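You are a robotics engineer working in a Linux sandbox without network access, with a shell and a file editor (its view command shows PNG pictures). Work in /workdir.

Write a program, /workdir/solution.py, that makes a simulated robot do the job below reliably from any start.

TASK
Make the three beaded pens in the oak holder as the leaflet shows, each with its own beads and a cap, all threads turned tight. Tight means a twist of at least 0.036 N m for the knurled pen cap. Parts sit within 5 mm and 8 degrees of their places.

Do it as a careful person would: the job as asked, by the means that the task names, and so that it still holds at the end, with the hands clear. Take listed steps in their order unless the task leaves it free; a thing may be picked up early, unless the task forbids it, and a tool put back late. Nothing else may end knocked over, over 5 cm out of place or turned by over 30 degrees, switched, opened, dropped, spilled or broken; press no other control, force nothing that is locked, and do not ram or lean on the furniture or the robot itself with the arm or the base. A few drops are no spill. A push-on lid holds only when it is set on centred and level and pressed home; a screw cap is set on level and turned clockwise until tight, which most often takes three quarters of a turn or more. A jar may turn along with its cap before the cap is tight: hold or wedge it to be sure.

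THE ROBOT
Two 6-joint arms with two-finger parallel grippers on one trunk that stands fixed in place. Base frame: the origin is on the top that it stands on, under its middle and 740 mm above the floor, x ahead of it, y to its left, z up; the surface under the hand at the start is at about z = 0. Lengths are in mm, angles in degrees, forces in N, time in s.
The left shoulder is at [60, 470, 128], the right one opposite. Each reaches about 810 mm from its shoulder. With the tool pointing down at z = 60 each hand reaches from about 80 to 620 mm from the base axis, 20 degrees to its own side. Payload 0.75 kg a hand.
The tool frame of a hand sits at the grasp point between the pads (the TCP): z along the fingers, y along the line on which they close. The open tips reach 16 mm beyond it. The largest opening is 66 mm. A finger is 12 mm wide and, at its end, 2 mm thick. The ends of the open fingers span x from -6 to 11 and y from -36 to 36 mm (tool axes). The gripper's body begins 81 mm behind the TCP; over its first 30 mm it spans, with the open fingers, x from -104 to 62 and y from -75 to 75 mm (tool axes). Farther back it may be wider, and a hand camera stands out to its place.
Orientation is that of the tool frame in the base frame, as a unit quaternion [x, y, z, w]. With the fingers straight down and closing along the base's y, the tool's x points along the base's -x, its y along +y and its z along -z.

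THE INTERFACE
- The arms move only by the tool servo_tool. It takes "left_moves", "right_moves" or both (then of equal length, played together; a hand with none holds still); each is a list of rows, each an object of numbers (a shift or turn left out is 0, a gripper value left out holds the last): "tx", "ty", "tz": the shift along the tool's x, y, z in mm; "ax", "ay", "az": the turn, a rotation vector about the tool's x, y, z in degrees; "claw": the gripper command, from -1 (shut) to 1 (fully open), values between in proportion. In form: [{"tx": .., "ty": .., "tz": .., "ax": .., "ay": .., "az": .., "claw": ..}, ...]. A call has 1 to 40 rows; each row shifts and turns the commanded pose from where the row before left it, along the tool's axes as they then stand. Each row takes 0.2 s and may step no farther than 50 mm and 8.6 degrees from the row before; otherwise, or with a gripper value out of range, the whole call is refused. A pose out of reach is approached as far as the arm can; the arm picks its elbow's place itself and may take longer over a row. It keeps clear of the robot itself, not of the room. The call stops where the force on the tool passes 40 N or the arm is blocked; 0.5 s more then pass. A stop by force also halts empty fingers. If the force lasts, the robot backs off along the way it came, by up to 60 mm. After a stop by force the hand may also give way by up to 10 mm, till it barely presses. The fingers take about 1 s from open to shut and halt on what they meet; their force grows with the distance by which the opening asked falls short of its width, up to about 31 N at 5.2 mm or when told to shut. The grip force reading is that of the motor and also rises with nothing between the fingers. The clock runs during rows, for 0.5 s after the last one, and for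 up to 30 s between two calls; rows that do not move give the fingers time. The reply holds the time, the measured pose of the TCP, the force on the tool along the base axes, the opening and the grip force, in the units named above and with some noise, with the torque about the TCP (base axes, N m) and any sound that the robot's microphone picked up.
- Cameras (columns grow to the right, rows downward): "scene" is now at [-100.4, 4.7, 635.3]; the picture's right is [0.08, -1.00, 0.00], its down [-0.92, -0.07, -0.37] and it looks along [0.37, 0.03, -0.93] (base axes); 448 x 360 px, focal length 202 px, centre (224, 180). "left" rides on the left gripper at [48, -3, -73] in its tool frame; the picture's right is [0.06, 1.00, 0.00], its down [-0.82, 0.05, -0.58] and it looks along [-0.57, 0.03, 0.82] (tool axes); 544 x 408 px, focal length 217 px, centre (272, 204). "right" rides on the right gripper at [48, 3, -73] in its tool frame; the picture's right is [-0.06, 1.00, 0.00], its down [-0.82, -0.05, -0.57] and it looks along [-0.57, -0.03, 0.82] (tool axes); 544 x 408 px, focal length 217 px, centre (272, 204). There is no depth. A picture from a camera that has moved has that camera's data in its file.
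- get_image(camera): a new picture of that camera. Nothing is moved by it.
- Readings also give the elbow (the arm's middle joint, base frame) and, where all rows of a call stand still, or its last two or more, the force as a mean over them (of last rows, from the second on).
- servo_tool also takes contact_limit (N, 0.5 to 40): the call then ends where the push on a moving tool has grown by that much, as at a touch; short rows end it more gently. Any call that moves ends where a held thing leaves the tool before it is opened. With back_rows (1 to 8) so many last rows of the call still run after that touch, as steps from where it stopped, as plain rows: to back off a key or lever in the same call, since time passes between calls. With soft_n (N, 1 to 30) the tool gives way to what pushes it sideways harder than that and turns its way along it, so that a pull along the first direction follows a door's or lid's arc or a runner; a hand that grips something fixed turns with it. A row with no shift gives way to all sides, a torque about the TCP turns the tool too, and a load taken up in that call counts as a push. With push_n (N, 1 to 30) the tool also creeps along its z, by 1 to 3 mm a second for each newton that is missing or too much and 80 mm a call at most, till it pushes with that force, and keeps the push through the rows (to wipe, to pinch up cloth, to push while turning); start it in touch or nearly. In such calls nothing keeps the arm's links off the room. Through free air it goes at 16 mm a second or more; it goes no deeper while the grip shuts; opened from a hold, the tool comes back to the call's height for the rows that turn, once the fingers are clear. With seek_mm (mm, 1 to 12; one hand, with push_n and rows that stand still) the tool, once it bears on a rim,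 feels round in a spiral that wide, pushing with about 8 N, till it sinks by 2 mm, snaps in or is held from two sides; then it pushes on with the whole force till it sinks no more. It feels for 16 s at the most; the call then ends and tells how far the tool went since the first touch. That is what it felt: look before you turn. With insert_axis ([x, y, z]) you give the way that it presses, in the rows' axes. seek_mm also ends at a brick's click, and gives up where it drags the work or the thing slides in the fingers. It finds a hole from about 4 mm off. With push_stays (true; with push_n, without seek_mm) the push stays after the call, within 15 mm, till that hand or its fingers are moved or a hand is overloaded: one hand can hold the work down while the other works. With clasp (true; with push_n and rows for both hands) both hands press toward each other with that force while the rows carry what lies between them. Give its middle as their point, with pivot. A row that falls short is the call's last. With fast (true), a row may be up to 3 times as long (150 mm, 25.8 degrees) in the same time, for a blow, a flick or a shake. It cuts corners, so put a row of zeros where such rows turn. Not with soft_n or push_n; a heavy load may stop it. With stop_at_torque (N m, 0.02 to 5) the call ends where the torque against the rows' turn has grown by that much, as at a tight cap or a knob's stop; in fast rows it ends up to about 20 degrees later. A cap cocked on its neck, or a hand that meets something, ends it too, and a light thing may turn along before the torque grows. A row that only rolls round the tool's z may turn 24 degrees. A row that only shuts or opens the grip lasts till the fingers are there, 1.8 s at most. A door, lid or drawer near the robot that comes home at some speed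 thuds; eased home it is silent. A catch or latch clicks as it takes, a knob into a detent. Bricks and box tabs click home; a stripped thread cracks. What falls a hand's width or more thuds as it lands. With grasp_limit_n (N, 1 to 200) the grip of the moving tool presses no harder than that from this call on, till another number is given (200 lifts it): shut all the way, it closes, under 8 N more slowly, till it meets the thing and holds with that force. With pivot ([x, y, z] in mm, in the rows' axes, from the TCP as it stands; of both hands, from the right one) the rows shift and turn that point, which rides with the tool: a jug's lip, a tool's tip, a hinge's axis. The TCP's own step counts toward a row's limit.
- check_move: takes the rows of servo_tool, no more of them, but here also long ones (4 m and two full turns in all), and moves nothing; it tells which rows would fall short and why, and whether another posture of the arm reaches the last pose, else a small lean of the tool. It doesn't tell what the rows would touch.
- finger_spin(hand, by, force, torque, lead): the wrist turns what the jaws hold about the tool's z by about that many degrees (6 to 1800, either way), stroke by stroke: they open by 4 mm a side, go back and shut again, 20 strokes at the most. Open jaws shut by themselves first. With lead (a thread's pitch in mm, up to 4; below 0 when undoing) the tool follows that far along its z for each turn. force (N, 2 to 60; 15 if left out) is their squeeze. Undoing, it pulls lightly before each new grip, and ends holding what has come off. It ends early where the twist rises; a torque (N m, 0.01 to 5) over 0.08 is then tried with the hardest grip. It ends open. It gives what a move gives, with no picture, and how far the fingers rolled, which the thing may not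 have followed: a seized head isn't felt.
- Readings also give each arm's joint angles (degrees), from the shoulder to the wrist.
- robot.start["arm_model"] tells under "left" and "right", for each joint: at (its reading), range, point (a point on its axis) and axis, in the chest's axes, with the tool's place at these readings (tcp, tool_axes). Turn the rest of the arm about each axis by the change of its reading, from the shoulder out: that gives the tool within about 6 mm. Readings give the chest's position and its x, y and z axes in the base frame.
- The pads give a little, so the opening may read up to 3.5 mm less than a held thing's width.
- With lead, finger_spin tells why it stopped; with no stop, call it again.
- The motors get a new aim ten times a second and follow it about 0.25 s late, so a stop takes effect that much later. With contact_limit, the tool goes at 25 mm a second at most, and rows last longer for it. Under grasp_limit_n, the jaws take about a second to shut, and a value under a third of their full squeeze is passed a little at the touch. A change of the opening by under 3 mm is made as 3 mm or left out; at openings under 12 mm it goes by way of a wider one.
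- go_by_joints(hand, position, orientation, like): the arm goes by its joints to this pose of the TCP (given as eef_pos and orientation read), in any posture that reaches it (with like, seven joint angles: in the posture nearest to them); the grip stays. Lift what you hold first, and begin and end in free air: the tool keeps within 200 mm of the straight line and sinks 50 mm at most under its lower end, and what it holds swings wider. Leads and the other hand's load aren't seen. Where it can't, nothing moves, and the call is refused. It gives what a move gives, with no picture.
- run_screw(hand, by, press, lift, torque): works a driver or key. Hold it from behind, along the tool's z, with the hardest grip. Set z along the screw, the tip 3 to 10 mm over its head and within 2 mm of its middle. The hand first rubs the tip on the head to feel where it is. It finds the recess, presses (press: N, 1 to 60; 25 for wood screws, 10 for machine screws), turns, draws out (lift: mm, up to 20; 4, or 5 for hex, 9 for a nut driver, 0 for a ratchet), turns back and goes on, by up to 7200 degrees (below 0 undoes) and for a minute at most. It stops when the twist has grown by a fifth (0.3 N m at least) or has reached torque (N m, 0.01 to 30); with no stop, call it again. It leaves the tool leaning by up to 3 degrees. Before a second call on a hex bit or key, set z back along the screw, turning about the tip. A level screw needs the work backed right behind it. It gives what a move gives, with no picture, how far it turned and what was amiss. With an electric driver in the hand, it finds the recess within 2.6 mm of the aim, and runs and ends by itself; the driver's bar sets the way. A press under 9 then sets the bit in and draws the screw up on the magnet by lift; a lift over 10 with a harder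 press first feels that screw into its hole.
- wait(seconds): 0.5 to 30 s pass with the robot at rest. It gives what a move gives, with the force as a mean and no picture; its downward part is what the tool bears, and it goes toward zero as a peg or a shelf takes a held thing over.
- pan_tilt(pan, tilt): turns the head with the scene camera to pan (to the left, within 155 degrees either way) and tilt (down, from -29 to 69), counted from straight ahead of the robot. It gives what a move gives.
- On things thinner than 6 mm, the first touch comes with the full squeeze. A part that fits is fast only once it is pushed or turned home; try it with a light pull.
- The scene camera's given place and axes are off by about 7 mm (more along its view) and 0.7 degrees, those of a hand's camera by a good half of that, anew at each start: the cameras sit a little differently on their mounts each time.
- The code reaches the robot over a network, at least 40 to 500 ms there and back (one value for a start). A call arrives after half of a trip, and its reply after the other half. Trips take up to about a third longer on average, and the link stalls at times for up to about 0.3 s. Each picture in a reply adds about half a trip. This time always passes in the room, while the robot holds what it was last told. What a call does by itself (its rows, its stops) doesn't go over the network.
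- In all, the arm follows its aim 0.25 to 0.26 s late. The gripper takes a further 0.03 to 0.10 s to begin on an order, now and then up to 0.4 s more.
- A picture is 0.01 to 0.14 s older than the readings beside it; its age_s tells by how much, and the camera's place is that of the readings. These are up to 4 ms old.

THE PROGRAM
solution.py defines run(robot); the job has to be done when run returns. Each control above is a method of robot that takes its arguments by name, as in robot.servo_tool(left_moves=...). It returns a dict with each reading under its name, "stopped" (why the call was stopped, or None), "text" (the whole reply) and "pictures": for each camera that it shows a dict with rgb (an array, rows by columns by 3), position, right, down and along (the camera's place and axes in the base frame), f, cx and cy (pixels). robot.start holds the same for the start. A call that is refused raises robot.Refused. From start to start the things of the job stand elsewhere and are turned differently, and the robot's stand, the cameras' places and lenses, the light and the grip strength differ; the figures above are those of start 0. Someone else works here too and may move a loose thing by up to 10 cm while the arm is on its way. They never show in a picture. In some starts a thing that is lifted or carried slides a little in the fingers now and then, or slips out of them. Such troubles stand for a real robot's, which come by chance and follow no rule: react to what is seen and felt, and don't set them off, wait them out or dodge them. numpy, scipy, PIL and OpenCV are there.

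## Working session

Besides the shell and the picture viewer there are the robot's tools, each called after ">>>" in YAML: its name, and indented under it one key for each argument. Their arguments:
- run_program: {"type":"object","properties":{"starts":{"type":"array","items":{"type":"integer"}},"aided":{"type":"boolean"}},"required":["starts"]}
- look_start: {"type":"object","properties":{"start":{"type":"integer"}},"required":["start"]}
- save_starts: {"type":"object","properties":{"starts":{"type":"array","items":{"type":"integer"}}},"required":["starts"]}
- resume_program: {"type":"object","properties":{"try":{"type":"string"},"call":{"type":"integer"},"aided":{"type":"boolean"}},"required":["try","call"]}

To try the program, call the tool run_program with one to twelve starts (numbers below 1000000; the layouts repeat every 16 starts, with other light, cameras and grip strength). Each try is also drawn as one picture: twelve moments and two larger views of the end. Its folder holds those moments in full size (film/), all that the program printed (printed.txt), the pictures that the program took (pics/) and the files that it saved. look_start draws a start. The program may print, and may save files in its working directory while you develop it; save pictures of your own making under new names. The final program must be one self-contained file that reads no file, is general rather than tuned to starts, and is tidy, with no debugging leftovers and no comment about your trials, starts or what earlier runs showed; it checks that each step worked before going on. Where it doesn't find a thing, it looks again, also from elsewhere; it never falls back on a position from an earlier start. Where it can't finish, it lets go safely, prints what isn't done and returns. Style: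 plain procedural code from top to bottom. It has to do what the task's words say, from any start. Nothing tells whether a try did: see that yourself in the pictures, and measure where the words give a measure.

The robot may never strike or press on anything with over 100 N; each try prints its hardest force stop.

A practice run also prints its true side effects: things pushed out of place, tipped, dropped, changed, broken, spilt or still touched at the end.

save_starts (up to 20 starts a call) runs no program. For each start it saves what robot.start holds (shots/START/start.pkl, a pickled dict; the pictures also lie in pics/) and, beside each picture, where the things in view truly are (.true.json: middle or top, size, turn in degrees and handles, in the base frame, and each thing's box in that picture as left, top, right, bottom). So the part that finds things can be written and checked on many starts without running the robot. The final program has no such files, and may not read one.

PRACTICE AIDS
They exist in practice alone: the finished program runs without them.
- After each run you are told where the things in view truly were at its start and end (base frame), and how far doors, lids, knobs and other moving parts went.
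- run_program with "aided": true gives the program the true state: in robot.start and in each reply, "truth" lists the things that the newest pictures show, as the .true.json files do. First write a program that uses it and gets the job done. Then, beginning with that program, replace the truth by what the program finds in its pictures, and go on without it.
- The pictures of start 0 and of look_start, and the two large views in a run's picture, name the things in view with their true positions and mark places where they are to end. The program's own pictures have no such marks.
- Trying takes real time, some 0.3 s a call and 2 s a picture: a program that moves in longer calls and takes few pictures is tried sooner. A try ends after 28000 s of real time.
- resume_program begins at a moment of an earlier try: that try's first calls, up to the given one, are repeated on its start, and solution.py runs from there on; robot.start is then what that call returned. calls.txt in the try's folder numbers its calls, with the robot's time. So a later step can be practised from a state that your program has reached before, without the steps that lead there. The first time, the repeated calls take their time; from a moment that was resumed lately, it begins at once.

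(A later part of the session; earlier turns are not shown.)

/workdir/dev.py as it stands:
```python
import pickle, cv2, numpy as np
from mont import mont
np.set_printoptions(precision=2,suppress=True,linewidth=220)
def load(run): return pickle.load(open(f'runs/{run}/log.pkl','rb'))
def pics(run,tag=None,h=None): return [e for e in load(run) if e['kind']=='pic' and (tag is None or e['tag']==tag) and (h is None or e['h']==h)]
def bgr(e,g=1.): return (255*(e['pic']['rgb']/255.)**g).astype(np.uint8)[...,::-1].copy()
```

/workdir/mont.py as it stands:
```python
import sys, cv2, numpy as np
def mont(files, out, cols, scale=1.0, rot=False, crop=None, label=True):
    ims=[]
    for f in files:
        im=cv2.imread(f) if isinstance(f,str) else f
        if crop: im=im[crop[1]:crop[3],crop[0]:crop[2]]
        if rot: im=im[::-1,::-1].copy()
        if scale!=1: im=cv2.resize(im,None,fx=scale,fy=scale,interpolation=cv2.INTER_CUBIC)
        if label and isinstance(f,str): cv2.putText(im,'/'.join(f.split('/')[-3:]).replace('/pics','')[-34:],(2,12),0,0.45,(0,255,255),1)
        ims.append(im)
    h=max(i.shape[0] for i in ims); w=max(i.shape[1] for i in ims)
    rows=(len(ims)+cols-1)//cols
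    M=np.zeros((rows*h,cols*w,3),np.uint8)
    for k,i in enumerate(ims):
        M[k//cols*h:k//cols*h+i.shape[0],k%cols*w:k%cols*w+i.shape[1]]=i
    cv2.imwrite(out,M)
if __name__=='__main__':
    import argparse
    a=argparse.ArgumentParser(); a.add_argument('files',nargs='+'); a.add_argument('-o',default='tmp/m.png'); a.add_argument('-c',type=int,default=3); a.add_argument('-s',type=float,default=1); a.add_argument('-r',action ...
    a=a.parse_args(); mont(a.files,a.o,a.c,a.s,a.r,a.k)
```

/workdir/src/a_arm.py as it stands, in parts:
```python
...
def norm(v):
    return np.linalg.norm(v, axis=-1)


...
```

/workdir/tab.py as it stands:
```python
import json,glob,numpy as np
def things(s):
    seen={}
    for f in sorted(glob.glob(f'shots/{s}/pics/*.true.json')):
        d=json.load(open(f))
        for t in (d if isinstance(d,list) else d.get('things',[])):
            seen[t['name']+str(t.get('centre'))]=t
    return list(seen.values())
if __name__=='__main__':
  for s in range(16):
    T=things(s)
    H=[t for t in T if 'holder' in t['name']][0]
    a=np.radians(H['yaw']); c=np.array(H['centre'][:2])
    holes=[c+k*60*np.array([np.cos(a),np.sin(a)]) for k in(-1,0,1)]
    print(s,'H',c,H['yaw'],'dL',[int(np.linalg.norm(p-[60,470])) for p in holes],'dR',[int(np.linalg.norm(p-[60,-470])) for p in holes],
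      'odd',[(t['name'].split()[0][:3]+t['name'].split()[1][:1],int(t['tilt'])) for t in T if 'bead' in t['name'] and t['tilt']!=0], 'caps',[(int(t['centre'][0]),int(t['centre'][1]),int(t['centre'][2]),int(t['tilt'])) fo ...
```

View /workdir/tmp/a.png

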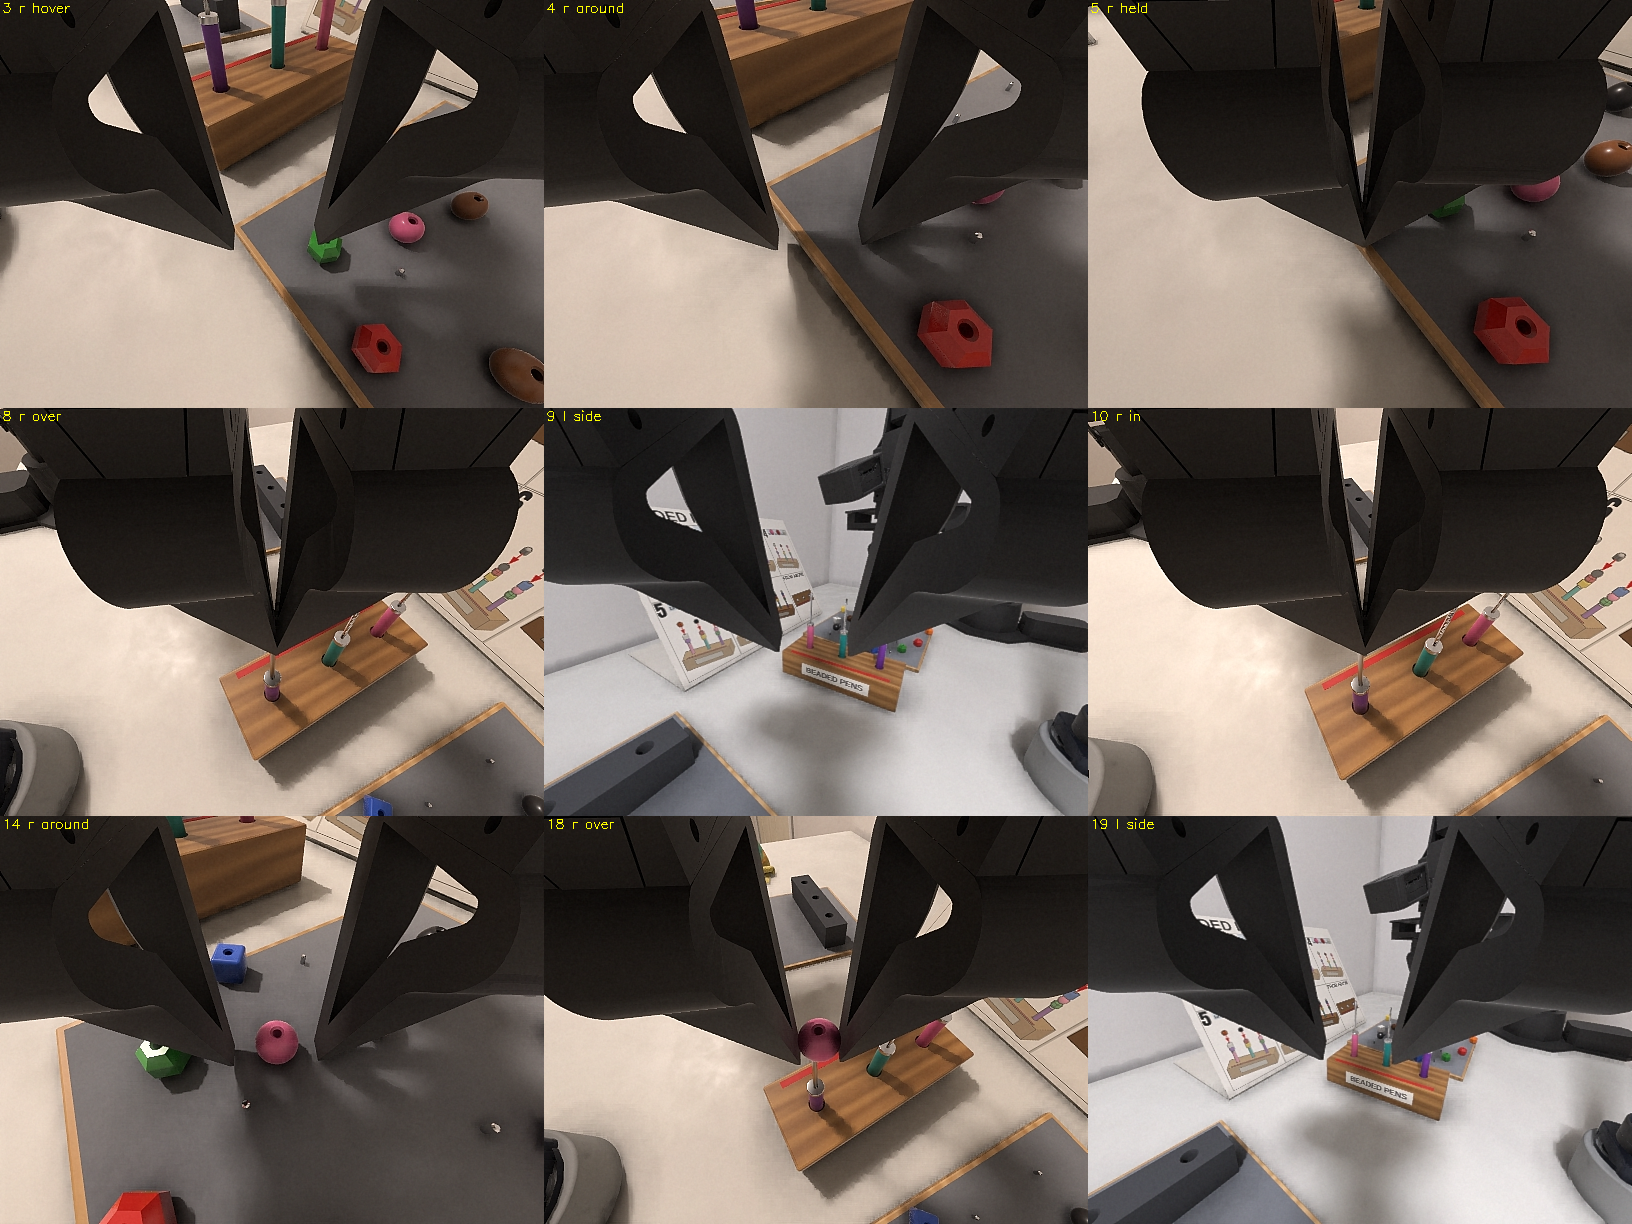

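View /workdir/tmp/m.png

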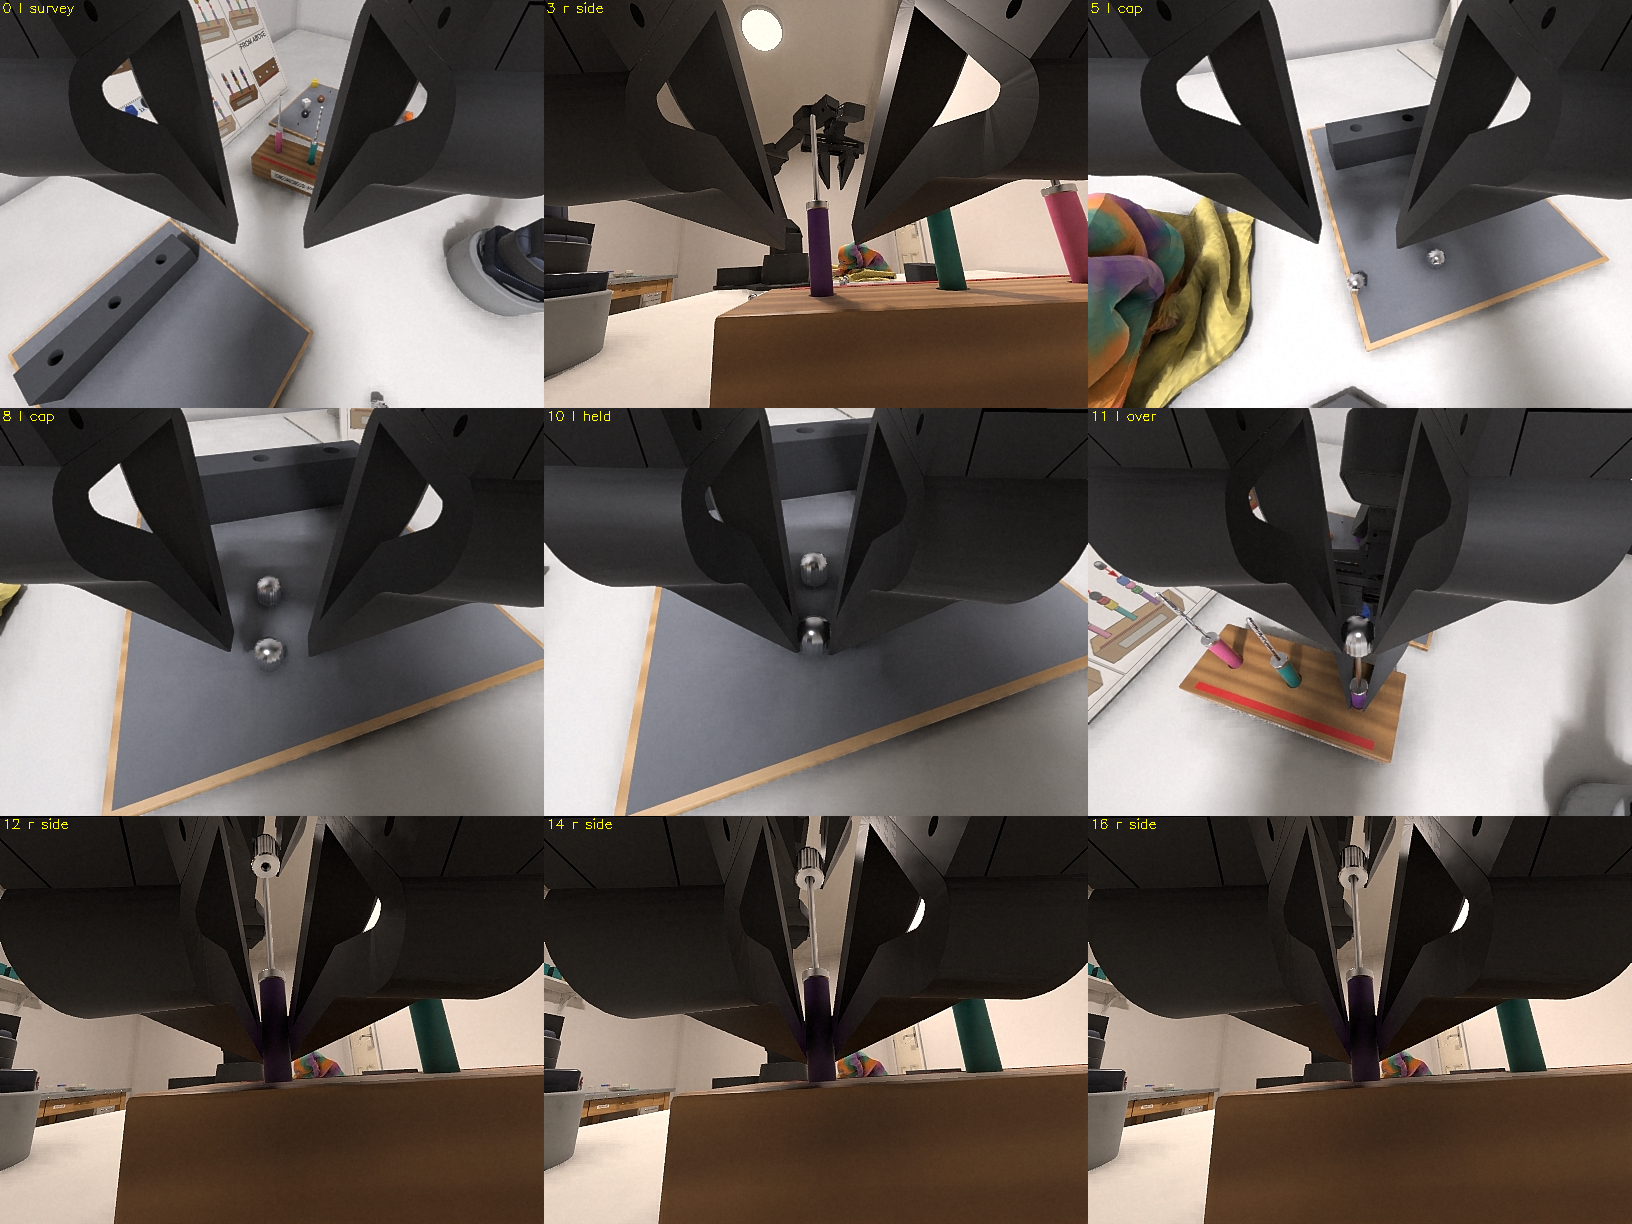

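```bash
cd /workdir; python - <<'E'
from tab import *
for s in range(16):
    T=things(s)
    g=lambda n:[t for t in T if n in t['name']]
    f=lambda t:(*map(int,t['centre']),int(t['yaw']))
    if s==0: print({t['name']:t['size'] for t in T})
    B=[t for t in T if t['name'].endswith('bead') or 'cap' in t['name']]
    P=np.array([t['centre'][:2] for t in B]); D=np.linalg.norm(P[:,None]-P,axis=2)+np.eye(len(P))*999
    print(s,'leaf',[f(t) for t in g('leaflet')],'shirt',[f(t) for t in g('shirt')],'pb',[f(t) for t in g('blank board')],'bb',[f(t) for t in g('bead board')],'min',int(D.min()),'W',[f(t)[:3] for t in g('white')],'K',[f(t)[:3] for t in g('black')],'pens',[f(t)[:2] for t in g('purple pen')])
E
cat shots/1/pics/000_scene.true.json | head -c 700; python - <<'E'
import pickle
d=pickle.load(open('/workdir/shots/0/start.pkl','rb')); print([k for k in d]); print({k:(v if k!='rgb' else v.shape) for k,v in d['pictures']['left'].items()})
E
```

```text
{'oak pen holder': [190.0, 70.0, 45.0], 'pink pen blank': [12.0, 12.0, 138.0], 'purple round bead': [18.0, 18.0, 16.0], 'white cube bead': [16.0, 16.0, 16.0], 'orange faceted bead': [20.0, 17.0, 16.0], 'teal pen blank': [12.0, 12.0, 138.0], 'yellow cube bead': [16.0, 16.0, 16.0], 'black round bead': [18.0, 18.0, 16.0], 'purple pen blank': [12.0, 12.0, 138.0], 'pink round bead': [18.0, 18.0, 16.0], 'blue cube bead': [16.0, 16.0, 16.0], 'brown round bead': [18.0, 18.0, 16.0], 'bead board': [220.0, 260.0, 14.0], 'pen blank board': [220.0, 260.0, 46.0]}
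0 leaf [] shirt [] pb [(307, 289, 23, -94)] bb [(305, -224, 7, -90)] min 42 W [(396, -215, 16)] K [(377, -176, 16)] pens [(367, 285)]
1 leaf [] shirt [] pb [(319, 273, 23, -94)] bb [] min 40 W [(429, -154, 16)] K [(367, -127, 16)] pens [(379, 270)]
2 leaf [] shirt [] pb [(355, 251, 23, -88)] bb [] min 43 W [(454, -275, 16)] K [(449, -180, 16)] pens [(415, 253)]
3 leaf [] shirt [] pb [] bb [] min 44 W [(248, -314, 16)] K [(376, -121, 16)] pens [(354, 302)]
4 leaf [(618, 4, 133, -89)] shirt [] pb [(360, 265, 23, -88)] bb [(345, -230, 7, -90)] min 46 W [(451, -255, 16)] K [(505, -141, 8)] pens [(420, 268)]
5 leaf [] shirt [] pb [] bb [(345, -280, 7, -90)] min 37 W [(303, -215, 16)] K [(380, -295, 16)] pens [(424, 235)]
6 leaf [(603, -83, 133, -89)] shirt [] pb [(345, 230, 23, -90)] bb [(345, -280, 7, -90)] min 50 W [(302, -212, 16)] K [(464, -270, 16)] pens [(405, 230)]
7 leaf [] shirt [] pb [] bb [(345, -280, 7, -90)] min 37 W [(387, -188, 16)] K [(469, -266, 16)] pens [(428, 196)]
8 leaf [] shirt [] pb [] bb [] min 25 W [(390, -254, 16)] K [(458, -147, 16)] pens [(412, 332)]
9 leaf [] shirt [] pb [(345, 180, 23, -90)] bb [] min 33 W [(379, -392, 16)] K [(469, -425, 16)] pens [(405, 180)]
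10 leaf [] shirt [] pb [] bb [] min 46 W [(420, -192, 16)] K [(270, -113, 16)] pens [(375, 355)]
11 leaf [] shirt [] pb [(345, 330, 23, -90)] bb [(345, -180, 7, -90)] min 39 W [(442, -138, 16)] K [(305, -98, 16)] pens [(405, 330)]
12 leaf [] shirt [] pb [] bb [] min 38 W [(494, -224, 8)] K [(530, -171, 8)] pens [(384, 336)]
13 leaf [(612, 29, 133, -87)] shirt [] pb [(345, 280, 23, -90)] bb [(345, -230, 7, -90)] min 51 W [] K [(364, -262, 16)] pens [(405, 280)]
14 leaf [] shirt [] pb [] bb [] min 50 W [(442, -193, 16)] K [(376, -151, 16)] pens [(411, 302)]
15 leaf [] shirt [] pb [] bb [(345, -180, 7, -90)] min 39 W [(470, -187, 16)] K [(506, -93, 8)] pens [(405, 330)]
{"time_s": 0.0, "things": [{"name": "oak pen holder", "centre": [346.0, 15.0, 23.0], "size": [190.0, 70.0, 45.0], "yaw": 55.0, "tilt": 0, "foot_top_z": [0.0, 45.0], "box": [182, 139, 242, 186]}, {"name": "pink pen blank", "centre": [375.0, 210.0, 82.0], "size": [12.0, 12.0, 138.0], "yaw": -94.0, "tilt": 0, "foot_top_z": [13.0, 151.0], "box": [142, 130, 154, 154]}, {"name": "purple round bead", "centre": [263.0, -190.0, 16.0], "size": [18.0, 18.0, 16.0], "yaw": 166.0, "tilt": 0, "foot_top_z": [8.0, 24.0]}, {"name": "white cube bead", "centre": [429.0, -154.0, 16.0], "size": [16.0, 16.0, 16.0], "yaw": -153.0, "tilt": 0, "foot_top_z": [8.0, 24.0], "box": [256, 139, 262, 146]}, {"name": "orange ['stopped', 'text', 'time_s', 'left_eef_pos', 'left_orientation', 'left_ft_force', 'left_torque', 'left_opening', 'left_grip_force', 'left_joint angles', 'left_elbow', 'right_eef_pos', 'right_orientation', 'right_ft_force', 'right_torque', 'right_opening', 'right_grip_force', 'right_joint angles', 'right_elbow', 'chest position', 'chest axes', 'head pan, tilt', 'pictures', 'arm_model']
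{'position': array([285.4, 115. , 299.6]), 'right': array([-0.0529,  0.9984,  0.0187]), 'down': array([0.8246, 0.0331, 0.5648]), 'along': array([ 0.5632,  0.0453, -0.8251]), 'f': 217.1, 'cx': 272.0, 'cy': 204.0, 'age_s': 0.028, 'rgb': (408, 544, 3)}
```

```bash
cd /workdir; python - <<'E'
from tab import *
for s in range(16):
    for t in things(s):
        if 'leaf' in t['name'] or 'shirt' in t['name'] or not any(k in t['name'] for k in ('bead','pen','cap')): print(s,{k:v for k,v in t.items() if k!='box'})
from dev import *
for e in pics('013_start0')[:1]: print([t for t in e['truth'] if 'lea' in t['name'] or 'shirt' in t['name']])
E
python mont.py shots/12/pics/000_right.png shots/12/pics/000_scene.png shots/4/pics/000_right.png shots/15/pics/000_right.png -c 2 -s 1.3 -o tmp/a.png
```

```text
4 {'name': 'beaded pen leaflet', 'centre': [618.0, 4.0, 133.0], 'size': [420.0, 193.0, 265.0], 'yaw': -89.0, 'tilt': 0, 'foot_top_z': [0.0, 265.0]}
6 {'name': 'beaded pen leaflet', 'centre': [603.0, -83.0, 133.0], 'size': [420.0, 193.0, 265.0], 'yaw': -89.0, 'tilt': 0, 'foot_top_z': [0.0, 265.0]}
13 {'name': 'beaded pen leaflet', 'centre': [612.0, 29.0, 133.0], 'size': [420.0, 193.0, 265.0], 'yaw': -87.0, 'tilt': 0, 'foot_top_z': [0.0, 265.0]}
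[]
```

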